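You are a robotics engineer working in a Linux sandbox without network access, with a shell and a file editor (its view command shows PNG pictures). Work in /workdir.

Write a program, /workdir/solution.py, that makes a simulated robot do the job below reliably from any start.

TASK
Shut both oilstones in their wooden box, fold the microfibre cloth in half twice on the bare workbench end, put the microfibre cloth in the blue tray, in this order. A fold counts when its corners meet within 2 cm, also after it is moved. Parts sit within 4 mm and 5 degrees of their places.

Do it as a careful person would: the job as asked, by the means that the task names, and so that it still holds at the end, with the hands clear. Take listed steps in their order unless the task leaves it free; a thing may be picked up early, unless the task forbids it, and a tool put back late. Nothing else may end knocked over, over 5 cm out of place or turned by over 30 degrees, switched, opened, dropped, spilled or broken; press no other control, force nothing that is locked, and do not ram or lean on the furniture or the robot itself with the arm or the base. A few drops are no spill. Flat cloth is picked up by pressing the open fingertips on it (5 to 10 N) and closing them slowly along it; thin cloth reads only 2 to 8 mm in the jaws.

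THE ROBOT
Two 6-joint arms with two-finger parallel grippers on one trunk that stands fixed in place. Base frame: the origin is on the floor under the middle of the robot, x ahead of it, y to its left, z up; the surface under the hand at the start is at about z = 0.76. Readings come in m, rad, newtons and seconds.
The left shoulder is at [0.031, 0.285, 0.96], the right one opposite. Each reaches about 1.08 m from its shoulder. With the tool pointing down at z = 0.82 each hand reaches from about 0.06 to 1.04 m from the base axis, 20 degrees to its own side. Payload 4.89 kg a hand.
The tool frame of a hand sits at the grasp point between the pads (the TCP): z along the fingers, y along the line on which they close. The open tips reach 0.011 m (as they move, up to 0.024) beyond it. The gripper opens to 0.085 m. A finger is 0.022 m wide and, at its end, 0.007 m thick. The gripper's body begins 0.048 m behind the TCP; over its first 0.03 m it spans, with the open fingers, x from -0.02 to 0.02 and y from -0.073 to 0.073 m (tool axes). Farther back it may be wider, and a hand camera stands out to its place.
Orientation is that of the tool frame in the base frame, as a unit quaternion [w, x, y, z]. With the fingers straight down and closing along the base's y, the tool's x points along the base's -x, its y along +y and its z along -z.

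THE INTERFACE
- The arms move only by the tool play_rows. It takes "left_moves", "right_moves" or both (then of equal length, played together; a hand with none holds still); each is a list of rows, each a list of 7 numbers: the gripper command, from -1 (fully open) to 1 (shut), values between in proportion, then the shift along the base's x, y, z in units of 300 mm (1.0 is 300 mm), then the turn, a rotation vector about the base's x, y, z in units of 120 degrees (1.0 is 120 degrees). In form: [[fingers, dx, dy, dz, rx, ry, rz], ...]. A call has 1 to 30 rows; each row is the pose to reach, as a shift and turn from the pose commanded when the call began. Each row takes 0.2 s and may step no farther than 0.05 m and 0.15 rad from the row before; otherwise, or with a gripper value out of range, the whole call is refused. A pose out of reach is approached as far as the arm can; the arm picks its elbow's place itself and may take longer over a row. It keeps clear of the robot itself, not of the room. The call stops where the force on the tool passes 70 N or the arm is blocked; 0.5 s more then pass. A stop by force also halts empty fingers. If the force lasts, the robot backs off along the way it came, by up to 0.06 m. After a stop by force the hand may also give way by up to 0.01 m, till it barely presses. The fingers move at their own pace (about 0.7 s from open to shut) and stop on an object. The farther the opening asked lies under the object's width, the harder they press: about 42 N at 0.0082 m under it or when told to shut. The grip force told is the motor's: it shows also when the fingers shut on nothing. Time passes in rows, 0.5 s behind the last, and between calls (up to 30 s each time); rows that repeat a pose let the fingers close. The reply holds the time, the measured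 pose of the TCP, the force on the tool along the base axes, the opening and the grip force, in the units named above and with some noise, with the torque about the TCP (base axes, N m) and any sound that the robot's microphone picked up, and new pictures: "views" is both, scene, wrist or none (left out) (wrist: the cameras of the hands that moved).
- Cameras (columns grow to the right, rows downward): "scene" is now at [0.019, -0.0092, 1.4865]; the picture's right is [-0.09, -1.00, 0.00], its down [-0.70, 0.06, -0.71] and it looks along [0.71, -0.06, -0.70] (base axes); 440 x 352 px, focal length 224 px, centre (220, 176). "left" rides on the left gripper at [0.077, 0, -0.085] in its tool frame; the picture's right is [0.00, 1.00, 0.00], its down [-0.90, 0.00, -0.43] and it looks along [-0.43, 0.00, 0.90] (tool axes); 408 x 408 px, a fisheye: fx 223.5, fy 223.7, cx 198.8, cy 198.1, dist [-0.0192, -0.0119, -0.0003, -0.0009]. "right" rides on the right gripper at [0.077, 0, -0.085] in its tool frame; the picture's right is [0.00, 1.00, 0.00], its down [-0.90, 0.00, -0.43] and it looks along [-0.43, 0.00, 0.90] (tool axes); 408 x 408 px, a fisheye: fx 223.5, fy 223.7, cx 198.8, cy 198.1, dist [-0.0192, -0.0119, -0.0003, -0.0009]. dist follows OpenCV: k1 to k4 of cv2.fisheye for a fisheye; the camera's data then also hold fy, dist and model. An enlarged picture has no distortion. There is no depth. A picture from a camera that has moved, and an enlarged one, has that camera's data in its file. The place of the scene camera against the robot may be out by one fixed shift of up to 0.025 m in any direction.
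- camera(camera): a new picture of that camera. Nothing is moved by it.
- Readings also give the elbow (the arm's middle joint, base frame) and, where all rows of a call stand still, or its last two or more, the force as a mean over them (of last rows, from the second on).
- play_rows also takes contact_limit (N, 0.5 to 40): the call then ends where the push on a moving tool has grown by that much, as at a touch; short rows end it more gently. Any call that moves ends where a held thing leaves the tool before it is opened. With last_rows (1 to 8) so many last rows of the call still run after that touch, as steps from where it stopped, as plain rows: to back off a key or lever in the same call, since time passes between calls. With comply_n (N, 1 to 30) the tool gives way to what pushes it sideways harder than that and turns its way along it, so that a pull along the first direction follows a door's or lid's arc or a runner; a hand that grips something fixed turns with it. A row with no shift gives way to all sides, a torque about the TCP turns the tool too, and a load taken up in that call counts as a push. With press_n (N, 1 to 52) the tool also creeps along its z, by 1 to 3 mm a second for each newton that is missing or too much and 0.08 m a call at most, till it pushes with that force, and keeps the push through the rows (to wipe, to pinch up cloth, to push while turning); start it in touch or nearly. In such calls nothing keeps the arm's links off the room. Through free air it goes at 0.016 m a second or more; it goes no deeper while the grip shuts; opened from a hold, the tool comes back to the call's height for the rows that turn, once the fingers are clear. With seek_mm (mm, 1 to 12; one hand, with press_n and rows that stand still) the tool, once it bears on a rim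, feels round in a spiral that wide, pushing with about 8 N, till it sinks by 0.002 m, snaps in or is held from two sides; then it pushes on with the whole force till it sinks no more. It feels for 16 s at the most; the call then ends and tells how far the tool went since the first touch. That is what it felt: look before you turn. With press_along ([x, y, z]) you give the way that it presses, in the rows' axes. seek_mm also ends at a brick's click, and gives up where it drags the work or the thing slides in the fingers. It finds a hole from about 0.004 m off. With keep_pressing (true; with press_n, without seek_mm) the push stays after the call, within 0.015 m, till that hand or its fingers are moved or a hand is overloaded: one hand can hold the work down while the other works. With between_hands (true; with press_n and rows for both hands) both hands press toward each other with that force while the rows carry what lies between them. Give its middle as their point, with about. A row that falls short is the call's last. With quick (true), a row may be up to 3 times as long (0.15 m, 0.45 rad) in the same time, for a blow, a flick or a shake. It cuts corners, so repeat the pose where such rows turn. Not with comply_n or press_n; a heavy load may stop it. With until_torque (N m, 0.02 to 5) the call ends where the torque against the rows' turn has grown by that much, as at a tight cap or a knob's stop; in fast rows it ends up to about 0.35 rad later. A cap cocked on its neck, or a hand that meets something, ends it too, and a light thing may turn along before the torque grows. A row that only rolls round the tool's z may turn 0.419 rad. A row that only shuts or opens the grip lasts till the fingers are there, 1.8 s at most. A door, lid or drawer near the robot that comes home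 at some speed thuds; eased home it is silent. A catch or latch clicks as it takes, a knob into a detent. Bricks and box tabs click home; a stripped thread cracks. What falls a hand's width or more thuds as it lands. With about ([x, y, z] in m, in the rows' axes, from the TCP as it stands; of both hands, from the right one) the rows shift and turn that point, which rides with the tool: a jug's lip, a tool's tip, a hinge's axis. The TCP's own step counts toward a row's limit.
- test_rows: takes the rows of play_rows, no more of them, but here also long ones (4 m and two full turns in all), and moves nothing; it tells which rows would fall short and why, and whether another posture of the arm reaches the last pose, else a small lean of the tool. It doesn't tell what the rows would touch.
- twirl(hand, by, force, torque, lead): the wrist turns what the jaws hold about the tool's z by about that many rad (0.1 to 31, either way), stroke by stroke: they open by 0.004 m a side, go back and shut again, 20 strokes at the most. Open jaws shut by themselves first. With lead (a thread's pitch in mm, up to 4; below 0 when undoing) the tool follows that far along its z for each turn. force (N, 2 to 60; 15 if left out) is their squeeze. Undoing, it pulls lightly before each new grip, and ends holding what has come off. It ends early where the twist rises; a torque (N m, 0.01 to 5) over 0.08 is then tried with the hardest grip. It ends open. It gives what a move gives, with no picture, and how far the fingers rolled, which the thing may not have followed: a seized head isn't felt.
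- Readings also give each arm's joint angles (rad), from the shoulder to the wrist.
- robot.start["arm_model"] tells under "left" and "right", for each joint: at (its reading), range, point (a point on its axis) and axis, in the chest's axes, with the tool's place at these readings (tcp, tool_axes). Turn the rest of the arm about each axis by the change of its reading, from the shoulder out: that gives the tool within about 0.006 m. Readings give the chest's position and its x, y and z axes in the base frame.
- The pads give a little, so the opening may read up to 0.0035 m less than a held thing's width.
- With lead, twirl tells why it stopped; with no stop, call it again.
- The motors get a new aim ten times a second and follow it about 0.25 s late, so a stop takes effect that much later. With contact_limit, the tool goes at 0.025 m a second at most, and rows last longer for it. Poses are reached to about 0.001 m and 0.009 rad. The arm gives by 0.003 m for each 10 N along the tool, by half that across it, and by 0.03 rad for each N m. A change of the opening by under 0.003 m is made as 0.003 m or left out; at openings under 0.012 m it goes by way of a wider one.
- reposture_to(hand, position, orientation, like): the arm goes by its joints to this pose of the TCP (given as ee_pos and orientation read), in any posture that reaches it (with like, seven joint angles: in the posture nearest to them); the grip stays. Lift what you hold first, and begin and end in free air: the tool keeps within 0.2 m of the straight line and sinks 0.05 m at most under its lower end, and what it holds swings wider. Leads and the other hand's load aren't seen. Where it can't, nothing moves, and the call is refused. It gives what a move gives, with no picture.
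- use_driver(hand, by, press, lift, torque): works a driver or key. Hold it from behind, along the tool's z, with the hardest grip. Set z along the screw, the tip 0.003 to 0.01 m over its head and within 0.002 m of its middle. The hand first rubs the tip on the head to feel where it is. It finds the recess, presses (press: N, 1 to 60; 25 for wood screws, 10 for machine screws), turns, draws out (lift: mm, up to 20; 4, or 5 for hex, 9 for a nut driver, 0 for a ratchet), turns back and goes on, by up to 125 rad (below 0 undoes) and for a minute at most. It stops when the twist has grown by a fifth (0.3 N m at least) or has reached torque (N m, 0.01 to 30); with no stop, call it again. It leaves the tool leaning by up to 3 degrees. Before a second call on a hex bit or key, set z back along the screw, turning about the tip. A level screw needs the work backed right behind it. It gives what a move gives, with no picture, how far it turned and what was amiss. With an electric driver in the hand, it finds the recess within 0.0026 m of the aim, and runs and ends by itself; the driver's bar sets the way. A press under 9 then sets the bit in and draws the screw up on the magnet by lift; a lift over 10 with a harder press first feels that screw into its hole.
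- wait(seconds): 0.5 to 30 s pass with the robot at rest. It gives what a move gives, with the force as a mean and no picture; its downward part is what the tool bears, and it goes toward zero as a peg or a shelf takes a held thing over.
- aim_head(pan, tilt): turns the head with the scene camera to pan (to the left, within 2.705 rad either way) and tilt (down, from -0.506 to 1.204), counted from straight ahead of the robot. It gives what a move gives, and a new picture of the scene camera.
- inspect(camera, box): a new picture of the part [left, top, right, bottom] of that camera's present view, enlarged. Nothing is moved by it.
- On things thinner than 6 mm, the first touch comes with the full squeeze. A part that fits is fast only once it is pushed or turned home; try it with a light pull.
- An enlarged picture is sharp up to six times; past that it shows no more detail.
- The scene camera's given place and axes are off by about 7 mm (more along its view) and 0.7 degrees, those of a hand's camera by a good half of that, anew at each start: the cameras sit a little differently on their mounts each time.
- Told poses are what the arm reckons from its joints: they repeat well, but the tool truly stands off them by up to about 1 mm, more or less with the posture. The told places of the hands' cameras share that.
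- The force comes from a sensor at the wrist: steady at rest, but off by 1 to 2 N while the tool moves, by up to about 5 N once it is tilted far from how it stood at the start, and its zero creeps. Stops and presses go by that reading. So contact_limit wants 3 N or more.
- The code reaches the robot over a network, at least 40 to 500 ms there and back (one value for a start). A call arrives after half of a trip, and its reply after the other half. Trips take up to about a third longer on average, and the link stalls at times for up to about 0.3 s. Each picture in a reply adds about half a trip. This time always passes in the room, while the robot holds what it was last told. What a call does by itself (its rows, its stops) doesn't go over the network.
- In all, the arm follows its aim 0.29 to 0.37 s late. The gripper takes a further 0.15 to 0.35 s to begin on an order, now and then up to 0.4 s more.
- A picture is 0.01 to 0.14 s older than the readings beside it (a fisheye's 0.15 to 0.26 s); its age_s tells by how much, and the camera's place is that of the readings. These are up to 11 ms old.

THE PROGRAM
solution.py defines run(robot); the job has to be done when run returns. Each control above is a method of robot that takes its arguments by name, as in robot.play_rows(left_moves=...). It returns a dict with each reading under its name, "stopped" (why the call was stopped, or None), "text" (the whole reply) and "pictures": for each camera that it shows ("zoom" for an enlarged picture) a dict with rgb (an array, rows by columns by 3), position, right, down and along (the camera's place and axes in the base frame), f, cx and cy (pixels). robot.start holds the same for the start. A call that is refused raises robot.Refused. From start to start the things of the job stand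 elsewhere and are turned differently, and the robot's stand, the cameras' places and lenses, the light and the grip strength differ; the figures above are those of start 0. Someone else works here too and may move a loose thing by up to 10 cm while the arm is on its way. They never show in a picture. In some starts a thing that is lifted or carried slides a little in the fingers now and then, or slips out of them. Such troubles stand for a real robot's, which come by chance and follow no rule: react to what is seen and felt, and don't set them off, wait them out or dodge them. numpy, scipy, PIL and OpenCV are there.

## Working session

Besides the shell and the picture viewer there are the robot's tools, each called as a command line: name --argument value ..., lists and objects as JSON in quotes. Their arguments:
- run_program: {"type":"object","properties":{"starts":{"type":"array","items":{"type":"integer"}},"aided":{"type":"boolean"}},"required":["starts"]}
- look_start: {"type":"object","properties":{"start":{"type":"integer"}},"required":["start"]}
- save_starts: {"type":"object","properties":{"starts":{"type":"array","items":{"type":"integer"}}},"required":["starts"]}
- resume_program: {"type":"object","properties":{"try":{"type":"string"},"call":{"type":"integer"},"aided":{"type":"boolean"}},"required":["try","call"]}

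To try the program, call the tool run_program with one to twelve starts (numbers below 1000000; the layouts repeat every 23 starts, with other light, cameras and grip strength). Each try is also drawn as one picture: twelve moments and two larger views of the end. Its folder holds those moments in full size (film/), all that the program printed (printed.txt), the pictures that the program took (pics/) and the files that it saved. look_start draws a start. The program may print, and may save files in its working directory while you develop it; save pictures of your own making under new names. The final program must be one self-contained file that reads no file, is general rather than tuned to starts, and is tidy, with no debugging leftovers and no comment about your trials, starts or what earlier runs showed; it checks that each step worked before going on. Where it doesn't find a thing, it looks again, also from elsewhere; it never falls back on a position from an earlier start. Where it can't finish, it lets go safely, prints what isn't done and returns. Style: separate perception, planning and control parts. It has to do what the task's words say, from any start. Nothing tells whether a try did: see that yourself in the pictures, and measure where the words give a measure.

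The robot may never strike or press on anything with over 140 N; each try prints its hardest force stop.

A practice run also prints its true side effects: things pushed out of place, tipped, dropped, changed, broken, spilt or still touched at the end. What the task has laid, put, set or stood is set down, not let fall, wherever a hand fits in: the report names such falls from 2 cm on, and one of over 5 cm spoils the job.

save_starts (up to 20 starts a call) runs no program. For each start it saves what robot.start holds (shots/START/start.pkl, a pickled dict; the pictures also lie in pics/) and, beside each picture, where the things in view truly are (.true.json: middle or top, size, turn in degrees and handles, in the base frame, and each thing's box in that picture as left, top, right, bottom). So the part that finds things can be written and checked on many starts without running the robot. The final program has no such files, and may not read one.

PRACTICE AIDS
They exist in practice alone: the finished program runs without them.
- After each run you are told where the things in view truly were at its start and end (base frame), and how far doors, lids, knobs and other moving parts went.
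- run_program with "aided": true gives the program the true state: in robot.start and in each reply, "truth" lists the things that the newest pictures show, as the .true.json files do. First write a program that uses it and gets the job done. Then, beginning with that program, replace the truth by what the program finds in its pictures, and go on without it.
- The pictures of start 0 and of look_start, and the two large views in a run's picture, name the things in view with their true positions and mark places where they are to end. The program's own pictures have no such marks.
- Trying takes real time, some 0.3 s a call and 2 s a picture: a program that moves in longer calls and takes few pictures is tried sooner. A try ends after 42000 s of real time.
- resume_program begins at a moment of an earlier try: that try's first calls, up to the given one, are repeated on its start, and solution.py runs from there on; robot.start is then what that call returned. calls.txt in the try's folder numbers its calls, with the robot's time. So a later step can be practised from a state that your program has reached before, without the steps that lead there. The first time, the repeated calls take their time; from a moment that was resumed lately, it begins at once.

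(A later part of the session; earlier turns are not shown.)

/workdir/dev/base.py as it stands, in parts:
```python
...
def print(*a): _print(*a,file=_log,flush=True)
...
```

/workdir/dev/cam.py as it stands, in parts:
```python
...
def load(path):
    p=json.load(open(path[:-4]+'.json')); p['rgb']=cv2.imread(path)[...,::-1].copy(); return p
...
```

View /workdir/view/m.png

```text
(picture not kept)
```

```bash
cd /workdir; mkdir -p src; cat > src/a_head.py <<'E'
"""Shut both oilstones in their box, fold the cloth twice and lay it in the tray.

Units are metres and radians, in the robot's base frame. Poses are 4x4 matrices.
The file has four parts: geometry, perception, planning and control, then the job.
"""
from dataclasses import dataclass
from itertools import product

import cv2
import numpy as np
from scipy import ndimage
from scipy.optimize import least_squares
from scipy.spatial.transform import Rotation

HANDS = ("left", "right")
SIDE = {"left": 1.0, "right": -1.0}
UP = np.array([0.0, 0.0, 1.0])
OPEN = 0.085

BENCH = 0.76
TRAY_FLOOR = BENCH + 0.004
TRAY_RIM = BENCH + 0.020
TRAY_SIZE = 0.235
POCKET_FLOOR = 0.008
CLOTH_SIZE = 0.323


@dataclass(frozen=True)
class Part:
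    """A rigid block. Its frame is in the middle of its underside, x along its length."""
    name: str
    size: tuple
    seat: tuple = (0.0, 0.0, 0.0)   # where it belongs, in the frame of the box
    grip_depth: float = 0.0         # how far the fingertips reach below its top
    pockets: tuple = ()             # (middle, length, width) of each pocket in its top


BOX = Part("wooden box", (0.156, 0.054, 0.018), pockets=((-0.030, 0.082, 0.042), (0.045, 0.052, 0.042)))
LONG_STONE = Part("long oilstone", (0.080, 0.040, 0.024), (-0.030, 0.0, POCKET_FLOOR), 0.012)
SHORT_STONE = Part("short oilstone", (0.050, 0.040, 0.024), (0.045, 0.0, POCKET_FLOOR), 0.012)
LID = Part("wooden lid", (0.156, 0.054, 0.023), (0.0, 0.0, BOX.size[2]), 0.017)


class Trouble(Exception):
    """A step did not work out."""


# ================================================================ geometry

def unit(vector):
    return np.asarray(vector, float) / np.linalg.norm(vector)


def direction(yaw):
    return np.array([np.cos(yaw), np.sin(yaw), 0.0])


def bearing(vector):
    return np.arctan2(vector[1], vector[0])


def nearest_angle(angle, reference, period):
    """The angle, give or take whole periods, that lies nearest to the reference."""
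    return reference + (angle - reference + period / 2) % period - period / 2


def transform(shift=(0, 0, 0), turn=(0, 0, 0)):
    pose = np.eye(4)
    pose[:3, :3] = Rotation.from_rotvec(turn).as_matrix()
    pose[:3, 3] = shift
    return pose


def flat_pose(position, yaw):
    return transform(position, yaw * UP)


def yaw_of(pose):
    return bearing(pose[:3, 0])


def tilt_of(pose):
    return np.arccos(min(abs(pose[2, 2]), 1.0))


def apply(pose, points):
    return np.asarray(points, float) @ pose[:3, :3].T + pose[:3, 3]


def shifted(pose, shift):
    return transform(shift) @ pose


def turned(pose, turn, about):
    """The pose, turned by a rotation vector about a point."""
    return transform(about, turn) @ transform(-np.asarray(about)) @ pose


def tool_pose(position, yaw, tilt=(0.0, 0.0)):
    """Fingers down, closing across the yaw, the camera behind; then tilted about x and y."""
    return transform(position, (*tilt, 0.0)) @ transform(turn=yaw * UP) @ np.diag([-1.0, 1.0, -1.0, 1.0])


def tool_coordinates(pose):
    """The inverse of tool_pose: x, y, z, yaw and the two tilts."""
    axis = np.cross(-UP, pose[:3, 2])
    tilt = axis * tilt_of(pose) / max(np.linalg.norm(axis), 1e-9)
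    upright = transform(turn=-tilt) @ pose
    return np.array([*pose[:3, 3], bearing(-upright[:3, 0]), *tilt[:2]])


def fingertip(opening):
    """How far the fingertips reach beyond the TCP."""
    return float(np.interp(opening, [0.02, 0.04, 0.054, 0.07, OPEN], [0.0238, 0.0223, 0.0198, 0.0159, 0.0107]))


E
cat > src/b_view.py <<'E'
# ================================================================ perception

class View:
    """One picture, with the camera that took it and the blocks that stand in its way."""

    def __init__(self, picture, mount=np.zeros(6), blocks=()):
        self.picture = picture
        self.rgb = np.asarray(picture["rgb"], np.float32)
        told = np.eye(4)
        told[:3] = np.transpose([picture[key] for key in ("right", "down", "along", "position")])
        self.pose = told @ transform(mount[:3], mount[3:])
        self.eye = self.pose[:3, 3]
        self.blocks = list(blocks)

    def pixels(self, points):
        """Where points show in the picture; far outside it if they don't."""
        picture = self.picture
        x, y, z = np.moveaxis((points - self.eye) @ self.pose[:3, :3], -1, 0)
        radius = np.hypot(x, y) + 1e-12
        angle = np.arctan2(radius, z)
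        if picture.get("model") == "fisheye":
            spread = np.where(angle < 0.98, angle * np.polyval([*picture["dist"][::-1], 1.0], angle ** 2), 100.0)
        else:
            spread = np.tan(np.minimum(angle, 1.5))
        return np.stack([picture["cx"] - 0.5 + picture["f"] * x * spread / radius,
                         picture["cy"] - 0.5 + picture.get("fy", picture["f"]) * y * spread / radius], -1)

    def sees(self, points):
        height, width = self.rgb.shape[:2]
        u, v = np.moveaxis(self.pixels(points), -1, 0)
        seen = (u > 1) & (v > 1) & (u < width - 2) & (v < height - 2)
        for pose, low, high in self.blocks:
            into = np.linalg.inv(pose)
            eye = apply(into, self.eye)
            rays = apply(into, points) - eye + 1e-12
            a, b = (low - eye) / rays, (high - eye) / rays
            enter, leave = np.minimum(a, b).max(-1), np.maximum(a, b).min(-1)
            seen &= ~((enter < leave) & (enter > 0) & (enter < 1))
        return seen

    def sample(self, pixels):
        pixels = pixels.astype(np.float32)
        return cv2.remap(self.rgb, pixels[..., 0], pixels[..., 1], cv2.INTER_LINEAR, borderMode=cv2.BORDER_REPLICATE)


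class Map:
    """A level square of the world as a view shows it; rows run along x, columns along y."""

    def __init__(self, view, centre, height, size, step):
        self.step = step
        self.origin = np.array([centre[0] - size / 2, centre[1] - size / 2, height])
        cells = np.arange(round(size / step) + 1)
        self.points = self.place(np.stack(np.meshgrid(cells, cells, indexing="ij"), -1))
        self.rgb = view.sample(view.pixels(self.points))
        self.seen = view.sees(self.points)

    def place(self, cells):
        cells = np.asarray(cells, float)
        return self.origin + self.step * np.concatenate([cells, np.zeros_like(cells[..., :1])], -1)


def gripper_blocks(tool, opening):
    """Rough blocks around the body and the fingers of a gripper."""
    inner = opening / 2
    blocks = [((-0.045, -0.078, -0.10), (0.040, 0.078, -0.046))]
    for low, high in (((-0.013, inner - 0.002, -0.03), (0.013, inner + 0.016, fingertip(opening) + 0.002)),
                      ((-0.022, inner, -0.05), (0.022, 0.078, fingertip(opening) - 0.030))):
        blocks += [(low, high), ((low[0], -high[1], low[2]), (high[0], -low[1], high[2]))]
    return [(tool, np.array(low), np.array(high)) for low, high in blocks]


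def part_block(part, pose, margin=0.002):
    half = np.array([part.size[0] / 2, part.size[1] / 2, 0.0])
    return pose, -half - margin, half + part.size[2] * UP + margin


E
cat > src/f_control.py <<'E'
# ================================================================ control

class Rig:
    """The two arms and their cameras, driven by poses."""

    def __init__(self, robot):
        self.robot = robot
        self.reading = robot.start
        self.jaws = {hand: OPEN for hand in HANDS}
        self.mounts = {camera: np.zeros(6) for camera in (*HANDS, "scene")}

    def tool(self, hand):
        w, x, y, z = self.reading[f"{hand}_orientation"]
        return transform(self.reading[f"{hand}_ee_pos"], Rotation.from_quat([x, y, z, w]).as_rotvec())

    def width(self, hand):
        return self.reading[f"{hand}_width"]

    def play(self, paths, **options):
        """Run paths, lists of (pose, opening) by hand, side by side. True if something stopped them."""
        length = max(map(len, paths.values()))
        paths = {hand: path + path[-1:] * (length - len(path)) for hand, path in paths.items()}
        origins = {hand: self.tool(hand) for hand in paths}
        for first in range(0, length, 30):
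            moves = {}
            for hand, path in paths.items():
                piece = path[first:first + 30]
                moves[f"{hand}_moves"] = [self.row(origins[hand], *stop) for stop in piece]
                origins[hand], self.jaws[hand] = piece[-1]
            self.reading = self.robot.play_rows(**moves, **options)
            if self.reading["stopped"]:
                return True
        return False

    @staticmethod
    def row(origin, pose, opening):
        shift = (pose[:3, 3] - origin[:3, 3]) / 0.3
        turn = Rotation.from_matrix(pose[:3, :3] @ origin[:3, :3].T).as_rotvec() / np.radians(120)
        return [float(value) for value in (1 - 2 * min(opening, OPEN) / OPEN, *shift, *turn)]

    def move_together(self, goals, opening=None, step=0.045, settle=0, **options):
        """Move hands through lists of poses. True if something stopped them."""
        paths = {}
        for hand, poses in goals.items():
            path = route([self.tool(hand), *poses], step)
            paths[hand] = [(pose, self.jaws[hand] if opening is None else opening)
                           for pose in path + path[-1:] * settle]
        return self.play(paths, **options)

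    def move(self, hand, *poses, **options):
        return self.move_together({hand: poses}, **options)

    def look(self, camera):
        picture = self.robot.camera(camera=camera)["pictures"][camera]
        blocks = gripper_blocks(self.tool(camera), self.width(camera)) if camera in HANDS else ()
        return View(picture, self.mounts[camera], blocks)


E
cat > src/e_plan.py <<'E'
# ================================================================ planning

def route(poses, step):
    """Tool poses along straight legs through the given ones, no more than a step apart."""
    stops = [tool_coordinates(pose) for pose in poses]
    path = []
    for start, end in zip(stops, stops[1:]):
        change = end - start
        count = int(max(np.linalg.norm(change[:3]) / step, np.linalg.norm(change[3:]) / 0.13)) + 1
        for k in range(1, count + 1):
            at = start + change * k / count
            path.append(tool_pose(at[:3], at[3], at[4:]))
    return path


class Reach:
    """How far an arm has to stretch for a pose of its tool."""

    def __init__(self, start, hand):
        model = start["arm_model"][hand]
        points, axes = np.array(model["point"]), np.array(model["axis"])
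        self.shoulder = np.array(start["chest position"]) + points[0]
        self.length = sum(np.linalg.norm(np.cross(link, axes[1])) for link in (points[3] - points[1], points[4] - points[3]))
        self.offset = (points[6] - points[0]) @ axes[1]
        self.wrist = abs((points[6] - points[5]) @ axes[5])
        self.hand = abs((np.array(model["tcp"]) - points[5]) @ axes[6])

    def outward(self, point):
        return bearing(point - self.shoulder)

    def spare(self, pose):
        """By how much the arm stays short of being straight."""
        flange = pose[:3, 3] - self.hand * pose[:3, 2] - self.shoulder
        pan = bearing(flange) - np.arcsin(self.offset / max(np.hypot(*flange[:2]), 0.2))
        across = direction(pan + np.pi / 2)
        wrist = flange - self.offset * across - self.wrist * unit(np.cross(pose[:3, 2], across))
        return self.length - np.linalg.norm(wrist)

    def within(self, pose, about=None, spare=0.006):
        """The pose, leaning outward about a point no more than the arm needs."""
        about = pose[:3, 3] if about is None else about
        axis = direction(self.outward(about) - np.pi / 2)
        for lean in np.radians(np.arange(0, 45, 0.5)):
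            leaning = turned(pose, lean * axis, about)
            if self.spare(leaning) >= spare:
                return leaning
        raise Trouble("it lies out of reach")


E
cat > dev/devlog.py <<'E'

import os as _os, re as _re, pickle as _pickle, time as _time
_log = open('log.txt', 'a')
def log(*a):
    print(*a, file=_log, flush=True)
START = int((_re.findall(r'start(\d+)', _os.getcwd()) or [0])[-1])
TRUTH = {}
def note(rep):
    for t in rep.get('truth') or []: TRUTH[t['name']] = t
class Spy:
    def __init__(s, robot):
        s._r = robot; s.start = robot.start; s.Refused = robot.Refused; note(robot.start); s.n = 0
    def __getattr__(s, name):
        f = getattr(s._r, name)
        def call(**kw):
            rep = f(**kw); note(rep); s.n += 1; s.last = rep
            if rep.get('stopped') and 'changed by as much' not in rep['stopped']: log('  STOP', s.n, rep['stopped'][:200])
            for line in rep['text'].split('\n'):
                if ':' not in line[:45] or any(w in line for w in ('sound', 'heard', 'short', 'thud')):
                    if 'changed by as much' not in line: log('  TEXT', s.n, line[:200])
            return rep
        return call
def true_pose(part):
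    t = TRUTH[part.name]
    return flat_pose([t['centre'][0], t['centre'][1], t['centre'][2] - part.size[2] / 2], np.radians(t['yaw']))
def r(x, k=1000): return np.round(np.asarray(x) * k, 1).tolist()
E
cat > dev/c1.py <<'E'
DATA = []
def run(robot):
    robot = Spy(robot); rig = Rig(robot); reach = {h: Reach(robot.start, h) for h in HANDS}
    def shot(tag, cam='right'):
        v = rig.look(cam)
        DATA.append(dict(tag=tag, cam=cam, picture=v.picture, tool=rig.tool(cam) if cam in HANDS else None, width=rig.width(cam) if cam in HANDS else None, truth=dict(TRUTH)))
    T = np.array(TRUTH['blue tray']['centre'] if 'blue tray' in TRUTH else TRUTH['hone tray']['top']); C = np.array(TRUTH['microfibre cloth']['centre'])
    a = np.array([min(T[0], 0.74), T[1] + 0.13, 0]); b = np.array([min(C[0], 0.72), C[1], 0])
    for k, (dx, dy, z, yaw) in enumerate([(0.0, -0.08, 1.0, 0), (0.02, 0.0, 0.92, 70), (0.10, 0.02, 0.97, 0), (0.02, -0.06, 0.92, -70)]):
        goals = {'right': [reach['right'].within(tool_pose(a + [dx, dy, z], np.radians(yaw)))],
                 'left': [reach['left'].within(tool_pose(b + [dx, -dy + 0.04, z + 0.06], np.radians(-yaw)))]}
        rig.move_together(goals, settle=1)
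        shot('cal'); shot('cal', 'left')
    rig.move('left', tool_pose([0.55, 0.35, 1.05], 0))
    h = 'right'; R = reach[h]
    def facing(p): return flat_pose(p[:3, 3], nearest_angle(yaw_of(p), R.outward(p[:3, 3]), np.pi))
    def boxlook(tag):
        box = facing(true_pose(BOX))
        rig.move(h, R.within(box @ tool_pose([0.05, 0, 0.11], 0)), opening=OPEN, settle=1); shot(tag)
    boxlook('box')
    for part in (LONG_STONE, SHORT_STONE, LID):
        p = facing(true_pose(part)); seat = facing(true_pose(BOX) @ transform(part.seat)); w = part.size[1]
        for lean in np.radians([0, 4, 8, 12, 16]):
            tipp = np.array([0, 0, part.size[2] - part.grip_depth + 0.011 * np.sin(lean)])
            hold = turned(tool_pose(tipp + fingertip(w) * UP, 0), [0, -lean, 0], tipp)
            if min(R.spare(shifted(q @ hold, 0.03 * UP)) for q in (p, seat)) > 0.006: break
        log(part.name, 'lean', np.degrees(lean), 'spare', r([R.spare(q @ hold) for q in (p, seat)]))
        rig.move(h, R.within(shifted(p @ hold, 0.045 * UP)), opening=w + 0.03, settle=1); shot('pre ' + part.name)
        p = facing(true_pose(part))
        rig.move(h, R.within(p @ hold, spare=0.002), step=0.015, opening=w + 0.02, settle=1)
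        rig.move(h, rig.tool(h), opening=0, settle=2)
        up = 0.807 - p[2, 3]
        rig.move(h, R.within(shifted(p @ hold, up * UP)), step=0.015, settle=1); shot('held ' + part.name); log('held', rig.width(h), TRUTH[part.name], r(rig.tool(h)[:3, 3]))
        box = facing(true_pose(BOX)); side = -np.sign(box[:3, 1] @ direction(R.outward(box[:3, 3])))
        rig.move(h, R.within(box @ transform([0, side * 0.07, 0.047]) @ hold), step=0.03, settle=1); shot('side ' + part.name); log('side', rig.width(h), TRUTH[part.name], r(rig.tool(h)[:3, 3]))
        seat = facing(true_pose(BOX) @ transform(part.seat))
        entry = 0.014 if part is LID else 0.010
        goal = R.within(shifted(seat @ hold, (entry + 0.005) * UP), about=seat[:3, 3] + 0.012 * UP, spare=0.003)
        rig.move(h, R.within(shifted(seat @ hold, (0.807 - seat[2, 3]) * UP)), goal, step=0.015, settle=2)
        log('err', r(tool_coordinates(rig.tool(h)) - tool_coordinates(goal)), 'tilt', r(tool_coordinates(goal)[4:], 57.3))
        rig.move(h, goal, settle=2); log('err', r(tool_coordinates(rig.tool(h)) - tool_coordinates(goal)))
        shot('hover ' + part.name); log('hover', rig.width(h), TRUTH[part.name], r(seat[:3, 3]))
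        rig.move(h, shifted(goal, -(entry + 0.009) * UP), step=0.003, contact_limit=5)
        gap = rig.tool(h)[2, 3] - goal[2, 3] + entry + 0.005
        log('down gap', r(gap), rig.reading['right_wrist_force'], rig.reading['right_torque'], r(rig.tool(h)[:3, 3] - goal[:3, 3]))
        if gap > 0.005:
            rig.move(h, rig.tool(h), settle=2, press_n=8, seek_mm=3, press_along=[0, 0, -1]); log('seek', rig.reading['text'].split('\n')[-1], r(rig.tool(h)[:3, 3] - goal[:3, 3]))
        rig.move(h, rig.tool(h), opening=w + 0.014, settle=1)
        rig.move(h, R.within(shifted(rig.tool(h), 0.04 * UP)), step=0.02)
        boxlook('after ' + part.name); log('after', TRUTH.get(part.name), TRUTH[BOX.name])
    _pickle.dump(DATA, open('data.pkl', 'wb'))
E
cat src/*.py dev/devlog.py dev/c1.py > solution.py
python3 - <<'E'
import pickle,sys
exec(''.join(open(f'src/{n}.py').read() for n in ['a_head','b_view','e_plan']))
d=pickle.load(open('shots/0/start.pkl','rb'))
for h in HANDS:
    R=Reach(d,h); print(vars(R))
R=Reach(d,'right'); print(R.spare(tool_pose([0.8847,-0.1201,0.9997],0)), R.spare(tool_pose([0.977,-0.356,0.82],0)))
R=Reach(d,'left'); print(R.spare(tool_pose([0.8847,0.1201,0.9997],0)), R.spare(tool_pose([0.977,0.356,0.82],0)))
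p=R.within(tool_pose([0.97,0.3,0.82],0.3)); print(np.round(p,3), tool_coordinates(p), tool_coordinates(tool_pose([1,2,3],2.0,(0.1,-0.3))))
E
```

```text
{'shoulder': array([0.06  , 0.4201, 0.9599]), 'length': np.float64(0.81702804933108), 'offset': np.float64(-0.13400559999999997), 'wrist': np.float64(0.10006140000000001), 'hand': np.float64(0.24200852000000003)}
{'shoulder': array([ 0.06  , -0.4199,  0.9599]), 'length': np.float64(0.8169963653293599), 'offset': np.float64(0.13384389), 'wrist': np.float64(0.10001860000000001), 'hand': np.float64(0.24204314)}
-0.0003505789488527089 0.0011681525261801884
-0.0003082613220238839 0.0012562962420370472
[[-0.955 -0.295  0.017  0.97 ]
 [-0.296  0.955 -0.002  0.3  ]
 [-0.016 -0.007 -1.     0.82 ]
 [ 0.     0.     0.     1.   ]] [ 0.97        0.3         0.82        0.3        -0.00228365 -0.01730325] [ 1.   2.   3.   2.   0.1 -0.3]
```

run_program --starts '[11,4]' --aided true

```text
start 11: the program ran to its end; ended at 92 s after 63 calls; force stops 0; side effects: none; picture: runs/012_start11/film.png
truly, at the start (base frame, m): wooden box middle [0.913, -0.071, 0.769], turned -75.0 degrees; long oilstone middle [0.664, -0.268, 0.776], turned -87.0 degrees; short oilstone middle [0.668, -0.371, 0.776], turned -87.0 degrees; wooden lid middle [0.765, -0.311, 0.775], turned -91.0 degrees; microfibre cloth middle [0.817, 0.199, 0.763], its own corners [[0.643, 0.36, 0.763], [0.658, 0.037, 0.764], [0.981, 0.045, 0.763], [0.966, 0.367, 0.765]], 100% lying open; bare workbench end top [0.76, -0.04, 0.76], turned -90.0 degrees; hone tray top [0.715, -0.317, 0.764], turned -89.0 degrees; blue tray middle [0.715, -0.317, 0.77], turned -89.0 degrees
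truly, at the end (base frame, m): wooden box middle [0.914, -0.072, 0.769], turned -75.0 degrees; wooden lid middle [0.915, -0.072, 0.789], turned -75.0 degrees; microfibre cloth middle [0.817, 0.199, 0.763], its own corners [[0.643, 0.36, 0.763], [0.658, 0.037, 0.764], [0.981, 0.045, 0.763], [0.966, 0.367, 0.765]], 100% lying open; bare workbench end top [0.76, -0.04, 0.76], turned -90.0 degrees; blue tray middle [0.715, -0.317, 0.77], turned -89.0 degrees; timber offcut middle [1.237, 0.153, 0.795], turned -60.0 degrees; charger clip jaw middle [0.86, 0.42, 0.772], turned to -0.0 degrees (shut 0.0, open 22.0); charger lead middle [0.832, 0.533, 0.786]; charger clip middle [0.861, 0.417, 0.766], turned -80.0 degrees
truly, parts that move: charger clip jaw turns from 0 (shut) to 22 (open) degrees: -0 at the start, -0 to -0 on the way, -0 at the end

start 4: the program ran to its end; ended at 94 s after 63 calls; force stops 0; side effects: none; picture: runs/012_start4/film.png
truly, at the start (base frame, m): wooden box middle [0.941, -0.167, 0.769], turned -3.0 degrees; long oilstone middle [0.821, -0.322, 0.776], turned -173.0 degrees; short oilstone middle [0.718, -0.334, 0.776], turned -173.0 degrees; wooden lid middle [0.785, -0.426, 0.775], turned -177.0 degrees; microfibre cloth middle [0.787, 0.144, 0.763], its own corners [[0.62, 0.312, 0.763], [0.621, -0.011, 0.764], [0.944, -0.017, 0.763], [0.943, 0.305, 0.765]], 100% lying open; bare workbench end top [0.81, -0.09, 0.76], turned -90.0 degrees; hone tray top [0.775, -0.377, 0.764], turned -175.0 degrees; blue tray middle [0.775, -0.377, 0.77], turned -175.0 degrees
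truly, at the end (base frame, m): wooden box middle [0.94, -0.167, 0.769], turned -3.0 degrees; wooden lid middle [0.939, -0.167, 0.789], turned 177.0 degrees; microfibre cloth middle [0.787, 0.144, 0.763], its own corners [[0.62, 0.312, 0.763], [0.621, -0.011, 0.764], [0.944, -0.017, 0.763], [0.943, 0.305, 0.765]], 100% lying open; bare workbench end top [0.81, -0.09, 0.76], turned -90.0 degrees; blue tray middle [0.775, -0.377, 0.77], turned -175.0 degrees; timber offcut middle [1.287, 0.103, 0.795], turned -60.0 degrees; grey plastic tote middle [1.4, -0.18, 0.86], turned -86.0 degrees; charger lead middle [0.882, 0.483, 0.786]
truly, parts that move: charger clip jaw turns from 0 (shut) to 22 (open) degrees: -0 at the start, -0 to -0 on the way, -0 at the end
```

```bash
cd /workdir/runs; cat > ../dev/short.sh <<'E'
sed "s/'size[^]]*], //g; s/, 'box'[^]]*]//g; s/'name': //g; s/'centre': //g; s/, 'foot_top_z'[^]]*]//g; s/'//g"
E
for d in $(ls -d 012*); do echo $d; cat $d/log.txt | bash ../dev/short.sh; done
```

```text
012_start11
  TEXT 1 left joints allow a turn about the tools z of: [2.967, -2.967]
  TEXT 1 right joints allow a turn about the tools z of: [2.967, -2.967]
  TEXT 2 taken
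  TEXT 3 taken
  TEXT 4 left joints allow a turn about the tools z of: [1.92, -4.189]
  TEXT 4 right joints allow a turn about the tools z of: [4.014, -1.92]
  TEXT 5 taken
  TEXT 6 taken
  TEXT 7 left joints allow a turn about the tools z of: [3.142, -2.967]
  TEXT 7 right joints allow a turn about the tools z of: [2.793, -3.142]
  TEXT 8 taken
  TEXT 9 taken
  TEXT 10 left joints allow a turn about the tools z of: [4.189, -1.745]
  TEXT 10 right joints allow a turn about the tools z of: [1.745, -4.189]
  TEXT 11 taken
  TEXT 12 taken
  TEXT 13 left joints allow a turn about the tools z of: [2.793, -3.142]
  TEXT 14 right joints allow a turn about the tools z of: [4.538, -1.396]
  TEXT 15 taken
long oilstone lean 16.0 spare [312.9, 5.8]
  TEXT 16 right joints allow a turn about the tools z of: [4.712, -1.222]
  TEXT 17 taken
  TEXT 18 right joints allow a turn about the tools z of: [4.712, -1.222]
  TEXT 19 right joints allow a turn about the tools z of: [4.712, -1.222]
  TEXT 20 right joints allow a turn about the tools z of: [4.712, -1.222]
  TEXT 21 taken
held 0.04 {long oilstone, [0.664, -0.268, 0.819], yaw: -87.0, tilt: 0} [664.0, -274.3, 843.9]
  TEXT 22 right joints allow a turn about the tools z of: [4.712, -1.222]
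  TEXT 23 taken
side 0.04 {long oilstone, [0.845, -0.089, 0.819], yaw: -75.0, tilt: 0} [846.9, -95.3, 842.8]
  TEXT 24 right joints allow a turn about the tools z of: [4.712, -1.396]
err [0.1, 0.5, 0.0, 1.8, 1.5, -2.0] tilt [15.5, 4.1]
  TEXT 25 right joints allow a turn about the tools z of: [4.712, -1.396]
err [-0.1, -0.5, 0.4, 1.8, -3.2, 1.7]
  TEXT 26 taken
hover 0.04 {long oilstone, [0.905, -0.042, 0.796], yaw: -75.0, tilt: 0} [905.2, -42.0, 768.0]
  TEXT 27 right joints allow a turn about the tools z of: [4.712, -1.396]
down gap -0.1 [-0.1, -1.4, 1.3] [0.09, -0.06, -0.03] [0.4, -0.2, -15.1]
  TEXT 28 right joints allow a turn about the tools z of: [4.712, -1.396]
  TEXT 29 right joints allow a turn about the tools z of: [4.712, -1.396]
  TEXT 30 right joints allow a turn about the tools z of: [4.538, -1.396]
  TEXT 31 taken
after {long oilstone, [0.905, -0.042, 0.78], yaw: -75.0, tilt: 0} {wooden box, [0.913, -0.071, 0.769], yaw: -75.0, tilt: 0}
short oilstone lean 16.0 spare [312.6, 8.5]
  TEXT 32 right joints allow a turn about the tools z of: [4.887, -1.047]
  TEXT 32 the right forearm leant on something, up to 22 N
  TEXT 33 taken
  STOP 34 stopped in row 3 (right hand): the arm was blocked; the commanded pose is now the measured one
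  TEXT 34 right joints allow a turn about the tools z of: [4.887, -1.047]
  TEXT 34 the right forearm leant on something, up to 24 N
  TEXT 35 right joints allow a turn about the tools z of: [4.887, -1.047]
  TEXT 35 the right forearm leant on something, up to 17 N
  TEXT 36 right joints allow a turn about the tools z of: [4.887, -1.047]
  TEXT 36 the right forearm leant on something, up to 34 N
  TEXT 37 taken
held 0.0 {short oilstone, [0.668, -0.371, 0.776], yaw: -87.0, tilt: 0} [668.6, -376.4, 843.7]
  TEXT 38 right joints allow a turn about the tools z of: [4.712, -1.222]
  TEXT 38 the right forearm leant on something, up to 19 N
  TEXT 39 taken
side 0.0 {short oilstone, [0.668, -0.371, 0.776], yaw: -87.0, tilt: 0} [847.4, -97.3, 843.9]
  TEXT 40 right joints allow a turn about the tools z of: [4.712, -1.222]
err [-0.4, 0.6, 0.2, 4.6, 6.5, 2.0] tilt [15.5, 4.1]
  TEXT 41 right joints allow a turn about the tools z of: [4.712, -1.222]
err [0.4, -0.5, -0.3, -5.5, -1.4, -0.5]
  TEXT 42 taken
hover 0.0 {short oilstone, [0.668, -0.371, 0.776], yaw: -87.0, tilt: 0} [924.6, -114.5, 768.0]
  TEXT 43 right joints allow a turn about the tools z of: [4.712, -1.222]
down gap -4.0 [-0.2, -1.1, 1.2] [0.08, -0.05, -0.04] [0.3, 0.6, -19.0]
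  TEXT 44 right joints allow a turn about the tools z of: [4.712, -1.222]
  TEXT 45 right joints allow a turn about the tools z of: [4.712, -1.222]
  TEXT 46 right joints allow a turn about the tools z of: [4.538, -1.396]
  TEXT 47 taken
after {short oilstone, [0.668, -0.371, 0.776], yaw: -87.0, tilt: 0} {wooden box, [0.914, -0.072, 0.769], yaw: -75.0, tilt: 0}
wooden lid lean 16.0 spare [221.3, 6.8]
  TEXT 48 right joints allow a turn about the tools z of: [4.712, -1.222]
  TEXT 49 taken
  TEXT 50 right joints allow a turn about the tools z of: [4.712, -1.222]
  TEXT 51 right joints allow a turn about the tools z of: [4.712, -1.222]
  TEXT 52 right joints allow a turn about the tools z of: [4.712, -1.222]
  TEXT 53 taken
held 0.054 {wooden lid, [0.765, -0.311, 0.819], yaw: -92.0, tilt: 0} [764.9, -316.4, 835.5]
  TEXT 54 right joints allow a turn about the tools z of: [4.712, -1.222]
  TEXT 55 taken
side 0.054 {wooden lid, [0.846, -0.09, 0.819], yaw: -76.0, tilt: 1} [847.4, -95.0, 834.4]
  TEXT 56 right joints allow a turn about the tools z of: [4.712, -1.396]
err [0.4, -0.2, 0.6, 1.8, -1.3, -2.3] tilt [15.5, 4.1]
  TEXT 57 right joints allow a turn about the tools z of: [4.712, -1.396]
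err [0.5, -0.1, 0.4, 0.2, -0.9, 4.6]
  TEXT 58 taken
hover 0.054 {wooden lid, [0.915, -0.073, 0.809], yaw: -75.0, tilt: 1} [914.0, -72.0, 778.0]
  TEXT 59 right joints allow a turn about the tools z of: [4.712, -1.396]
down gap -0.8 [-0.2, -0.1, 1.7] [-0.09, -0.1, 0.01] [0.5, 0.1, -19.8]
  TEXT 60 right joints allow a turn about the tools z of: [4.712, -1.396]
  TEXT 61 right joints allow a turn about the tools z of: [4.712, -1.396]
  TEXT 62 right joints allow a turn about the tools z of: [4.538, -1.396]
  TEXT 63 taken
after {wooden lid, [0.915, -0.072, 0.789], yaw: -75.0, tilt: 0} {wooden box, [0.914, -0.072, 0.769], yaw: -75.0, tilt: 0}
012_start4
  TEXT 1 left joints allow a turn about the tools z of: [2.967, -2.967]
  TEXT 1 right joints allow a turn about the tools z of: [2.967, -2.967]
  TEXT 2 taken
  TEXT 3 taken
  TEXT 4 left joints allow a turn about the tools z of: [1.92, -4.014]
  TEXT 4 right joints allow a turn about the tools z of: [4.189, -1.745]
  TEXT 5 taken
  TEXT 6 taken
  TEXT 7 left joints allow a turn about the tools z of: [3.142, -2.793]
  TEXT 7 right joints allow a turn about the tools z of: [2.967, -3.142]
  TEXT 8 taken
  TEXT 9 taken
  TEXT 10 left joints allow a turn about the tools z of: [4.189, -1.745]
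  TEXT 10 right joints allow a turn about the tools z of: [1.745, -4.189]
  TEXT 11 taken
  TEXT 12 taken
  TEXT 13 left joints allow a turn about the tools z of: [2.793, -3.142]
  TEXT 14 right joints allow a turn about the tools z of: [2.793, -3.142]
  TEXT 15 taken
long oilstone lean 0.0 spare [156.6, 34.3]
  TEXT 16 right joints allow a turn about the tools z of: [3.142, -2.793]
  TEXT 17 taken
  TEXT 18 right joints allow a turn about the tools z of: [3.142, -2.793]
  TEXT 19 right joints allow a turn about the tools z of: [3.142, -2.793]
  TEXT 20 right joints allow a turn about the tools z of: [3.142, -2.793]
  TEXT 21 taken
held 0.04 {long oilstone, [0.821, -0.322, 0.818], yaw: -173.0, tilt: 0} [821.2, -322.1, 841.5]
  TEXT 22 right joints allow a turn about the tools z of: [2.967, -3.142]
  TEXT 23 taken
side 0.04 {long oilstone, [0.937, -0.237, 0.818], yaw: 177.0, tilt: 0} [937.5, -236.7, 840.7]
  TEXT 24 right joints allow a turn about the tools z of: [2.793, -3.142]
err [-0.5, -0.3, 0.3, 2.4, -0.0, 0.0] tilt [0.0, -0.0]
  TEXT 25 right joints allow a turn about the tools z of: [2.793, -3.142]
err [0.8, 0.3, -0.4, 2.4, -0.0, 0.0]
  TEXT 26 taken
hover 0.04 {long oilstone, [0.911, -0.165, 0.794], yaw: 177.0, tilt: 0} [911.0, -165.4, 768.0]
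  TEXT 27 right joints allow a turn about the tools z of: [2.793, -3.142]
down gap 0.5 [-1.3, -0.4, 0.7] [0.04, -0.09, -0.01] [-0.2, -0.1, -14.5]
  TEXT 28 right joints allow a turn about the tools z of: [2.793, -3.142]
  TEXT 29 right joints allow a turn about the tools z of: [2.793, -3.142]
  TEXT 30 right joints allow a turn about the tools z of: [2.793, -3.142]
  TEXT 31 taken
after {long oilstone, [0.91, -0.166, 0.78], yaw: 177.0, tilt: 0} {wooden box, [0.94, -0.167, 0.769], yaw: -3.0, tilt: 0}
short oilstone lean 12.000000000000002 spare [318.0, 16.4]
  TEXT 32 right joints allow a turn about the tools z of: [3.142, -2.793]
  TEXT 33 taken
  TEXT 34 right joints allow a turn about the tools z of: [3.142, -2.793]
  TEXT 35 right joints allow a turn about the tools z of: [3.142, -2.793]
  TEXT 36 right joints allow a turn about the tools z of: [3.142, -2.793]
  TEXT 37 taken
held 0.04 {short oilstone, [0.718, -0.334, 0.819], yaw: -173.0, tilt: 0} [713.5, -334.4, 843.4]
  TEXT 38 right joints allow a turn about the tools z of: [2.793, -3.142]
  TEXT 39 taken
side 0.04 {short oilstone, [0.936, -0.237, 0.819], yaw: 177.0, tilt: 0} [931.5, -236.5, 842.7]
  TEXT 40 right joints allow a turn about the tools z of: [2.793, -3.142]
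err [-0.0, -0.1, 0.0, -2.0, -0.9, -7.0] tilt [-0.6, -12.0]
  TEXT 41 right joints allow a turn about the tools z of: [2.793, -3.142]
err [0.2, -0.2, -0.3, -2.0, 1.3, 0.9]
  TEXT 42 taken
hover 0.04 {short oilstone, [0.985, -0.17, 0.795], yaw: 177.0, tilt: 0} [984.9, -169.4, 768.0]
  TEXT 43 right joints allow a turn about the tools z of: [2.793, -3.142]
down gap -0.2 [-0.5, 0.7, 0.8] [-0.12, -0.03, 0.0] [0.3, -0.2, -15.2]
  TEXT 44 right joints allow a turn about the tools z of: [2.793, -3.142]
  TEXT 45 right joints allow a turn about the tools z of: [2.793, -3.142]
  TEXT 46 right joints allow a turn about the tools z of: [2.793, -3.142]
  TEXT 47 taken
after {short oilstone, [0.985, -0.17, 0.78], yaw: 177.0, tilt: 0} {wooden box, [0.94, -0.167, 0.769], yaw: -3.0, tilt: 0}
wooden lid lean 4.0 spare [219.3, 24.5]
  TEXT 48 right joints allow a turn about the tools z of: [3.316, -2.793]
  TEXT 49 taken
  TEXT 50 right joints allow a turn about the tools z of: [3.316, -2.793]
  TEXT 51 right joints allow a turn about the tools z of: [3.316, -2.793]
  TEXT 52 right joints allow a turn about the tools z of: [3.316, -2.793]
  TEXT 53 taken
held 0.054 {wooden lid, [0.784, -0.427, 0.819], yaw: -177.0, tilt: 1} [783.9, -426.4, 833.9]
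  TEXT 54 right joints allow a turn about the tools z of: [2.793, -3.142]
  TEXT 55 taken
side 0.054 {wooden lid, [0.936, -0.237, 0.818], yaw: 177.0, tilt: 0} [935.0, -236.7, 832.8]
  TEXT 56 right joints allow a turn about the tools z of: [2.793, -3.142]
err [0.2, 0.0, 0.5, -1.7, -0.2, -0.2] tilt [-0.2, -4.0]
  TEXT 57 right joints allow a turn about the tools z of: [2.793, -3.142]
err [0.2, 0.0, 0.1, -1.7, -0.2, -0.2]
  TEXT 58 taken
hover 0.054 {wooden lid, [0.939, -0.167, 0.809], yaw: 177.0, tilt: 0} [940.0, -167.0, 778.0]
  TEXT 59 right joints allow a turn about the tools z of: [2.793, -3.142]
down gap -0.3 [-0.9, -0.2, 1.6] [0.01, -0.03, 0.01] [0.8, 0.1, -19.3]
  TEXT 60 right joints allow a turn about the tools z of: [2.793, -3.142]
  TEXT 61 right joints allow a turn about the tools z of: [2.793, -3.142]
  TEXT 62 right joints allow a turn about the tools z of: [2.793, -3.142]
  TEXT 63 taken
after {wooden lid, [0.939, -0.167, 0.789], yaw: 177.0, tilt: 0} {wooden box, [0.94, -0.167, 0.769], yaw: -3.0, tilt: 0}
```

```bash
cd /workdir; python3 - <<'E'
s=open('src/e_plan.py').read()
s=s[:s.index('class Reach')]+'''class Arm:
    """What an arm can reach, and how far its wrist stands out to the side."""

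    def __init__(self, start, hand):
        model = start["arm_model"][hand]
        points, axes = np.array(model["point"]), np.array(model["axis"])
        links = points[3] - points[1], points[4] - points[3]
        self.side = SIDE[hand]
        self.shoulder = np.array(start["chest position"]) + points[0]
        self.length = sum(np.linalg.norm(np.cross(link, axes[1])) for link in links)
        self.offset = (points[6] - points[0]) @ axes[1]
        self.wrist_length = abs((points[6] - points[5]) @ axes[5])
        self.hand_length = abs((np.array(model["tcp"]) - points[5]) @ axes[6])
        self.known_free = self.side * self.wrist(tool_pose(start[f"{hand}_ee_pos"], 0.0))[1]

    def outward(self, point):
        return bearing(point - self.shoulder)

    def wrist(self, pose):
        """Where the forearm ends for a pose of the tool."""
        flange = pose[:3, 3] - self.hand_length * pose[:3, 2]
        pan = self.outward(flange) - np.arcsin(self.offset / max(np.hypot(*(flange - self.shoulder)[:2]), 0.2))
        across = direction(pan + np.pi / 2)
        return flange - self.offset * across - self.wrist_length * unit(np.cross(pose[:3, 2], across))

    def spare(self, pose):
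        """By how much the arm stays short of being straight."""
        return self.length - np.linalg.norm(self.wrist(pose) - self.shoulder)

    def sticks_out(self, pose):
        """How much farther to the side, where a wall may be, the wrist is than it has to be or has been."""
        upright = self.side * self.wrist(tool_pose(pose[:3, 3], 0.0))[1]
        return max(self.side * self.wrist(pose)[1] - max(upright, self.known_free), 0.0)

    def leaning(self, pose, lean, about):
        return turned(pose, lean * direction(self.outward(about) - np.pi / 2), about)

    def lean_needed(self, pose, about, spare):
        for lean in np.radians(np.arange(0.0, 45.0, 0.5)):
            if self.spare(self.leaning(pose, lean, about)) >= spare:
                return lean
        raise Trouble("it lies out of reach")

    def within(self, pose, about=None, spare=0.006):
        """The pose, leaning outward about a point no more than the arm needs to get there."""
        about = pose[:3, 3] if about is None else about
        return self.leaning(pose, self.lean_needed(pose, about, spare), about)


def both_ways(pose):
    return pose, pose @ transform(turn=np.pi * UP)


def hold_on(part, lean):
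    """The tool's pose in the frame of a part that it holds across the width, leaning along the length."""
    tips = (part.size[2] - part.grip_depth + 0.011 * np.sin(lean)) * UP
    return turned(tool_pose(tips + fingertip(part.size[1]) * UP, 0.0), (0.0, -lean, 0.0), tips)


def awkwardness(arm, tool):
    """A cost for having the tool at a pose where it should not have to lean any further."""
    point = tool[:3, 3]
    twist = abs(tool_coordinates(tool)[3] - arm.outward(point))
    return (5 * arm.lean_needed(tool, point, 0.003) + 40 * arm.sticks_out(tool)
            + 0.02 * twist + 10 * max(twist - 2.2, 0.0))


def plan_hold(arm, part, source, target):
    """Which way round to take a part and to put it down, and how to hold it: (source, target, hold)."""
    def cost(choice):
        start, end, lean = choice
        hold = hold_on(part, lean)
        return lean + awkwardness(arm, start @ hold) + awkwardness(arm, shifted(end @ hold, 0.015 * UP))

    start, end, lean = min(product(both_ways(source), both_ways(target), np.radians(range(0, 18, 2))), key=cost)
    return start, end, hold_on(part, lean)


'''
open('src/e_plan.py','w').write(s)
s=open('src/f_control.py').read()
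s=s.replace('''        self.mounts = {''','''        self.aims = {hand: self.tool(hand) for hand in HANDS}
        self.arms = {hand: Arm(robot.start, hand) for hand in HANDS}
        self.mounts = {''')
a=s.index("        origins = {hand: self.tool(hand) for hand in paths}"); b=s.index("    @staticmethod")
s=s[:a]+'''        for first in range(0, length, 30):
            pieces = {hand: path[first:first + 30] for hand, path in paths.items()}
            self.reading = self.robot.play_rows(**options, **{
                f"{hand}_moves": [self.row(self.aims[hand], *stop) for stop in piece] for hand, piece in pieces.items()})
            for hand, piece in pieces.items():
                aim, self.jaws[hand] = piece[-1]
                self.track(hand, aim, bool(self.reading["stopped"]) or "press_n" in options)
            if self.reading["stopped"]:
                return True
        return False

    def track(self, hand, aim, lost):
        """Keep an estimate of the commanded pose, which rows count from; single readings scatter about it."""
        aim = tool_coordinates(aim)
        miss = tool_coordinates(self.tool(hand)) - aim
        at = aim + miss * (1.0 if lost or np.linalg.norm(miss[:3]) > 0.003 else 0.35)
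        self.aims[hand] = tool_pose(at[:3], at[3], at[4:])

'''+s[b:]
s=s.replace("route([self.tool(hand), *poses], step)","route([self.aims[hand], *poses], step)")
open('src/f_control.py','w').write(s)
s=open('dev/devlog.py').read()
s=s.replace("if ':' not in line[:45] or","if 'joints allow' in line or line.startswith('taken'): continue\n                if ':' not in line[:45] or")
open('dev/devlog.py','w').write(s)
s=open('dev/c1.py').read()
s=s.replace("reach = {h: Reach(robot.start, h) for h in HANDS}","reach = rig.arms")
a=s.index("        p = facing(true_pose(part)); seat"); b=s.index("        rig.move(h, R.within(shifted(p @ hold, 0.045")
s=s[:a]+'''        p, seat, hold = plan_hold(R, part, true_pose(part), true_pose(BOX) @ transform(part.seat)); w = part.size[1]
        def like(q, ref): return flat_pose(q[:3, 3], nearest_angle(yaw_of(q), yaw_of(ref), np.pi))
        log(part.name, 'lean', round(np.degrees(tilt_of(hold))), 'yaws', r([yaw_of(p), yaw_of(seat)], 57.3), 'spare', r([R.spare(q @ hold) for q in (p, seat)]), 'wrist y', r(R.wrist(p @ hold)[1]))
'''+s[b:]
s=s.replace("        p = facing(true_pose(part))\n","        p = like(true_pose(part), p)\n").replace("box = facing(true_pose(BOX)); side","box = like(true_pose(BOX), seat); side").replace("seat = facing(true_pose(BOX) @ transform(part.seat))\n","seat = like(true_pose(BOX) @ transform(part.seat), seat)\n")
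s=s.replace("        rig.move(h, goal, settle=2); log('err', r(tool_coordinates(rig.tool(h)) - tool_coordinates(goal)))\n","")
s=s.replace("rig.move(h, rig.tool(h),","rig.move(h, rig.aims[h],")
open('dev/c1.py','w').write(s)
E
cat src/*.py dev/devlog.py dev/c1.py > solution.py
python3 - <<'E'
import pickle,sys
exec(''.join(open(f'src/{n}.py').read() for n in ['a_head','b_view','e_plan']))
D=pickle.load(open('runs/012_start11/data.pkl','rb'))
R=Arm(pickle.load(open('shots/11/start.pkl','rb')),'right')
for d in D:
    if 'short' in d['tag']: print(d['tag'], R.wrist(d['tool']))
print(R.known_free, R.wrist(tool_pose([0.65,-0.38,0.8],0)), R.wrist(tool_pose([0.70,-0.40,0.8],0)))
E
```

```text
pre short oilstone [ 0.53807594 -0.5469588   1.08555002]
held short oilstone [ 0.54126876 -0.54695568  1.08500421]
side short oilstone [ 0.78472397 -0.30911545  1.0792859 ]
hover short oilstone [ 0.85959817 -0.32941351  1.05619285]
after short oilstone [ 0.82166642 -0.18993361  1.10066853]
0.5139848854390824 [ 0.52985372 -0.49626172  1.04205324] [ 0.5777008  -0.51399484  1.04205324]
```

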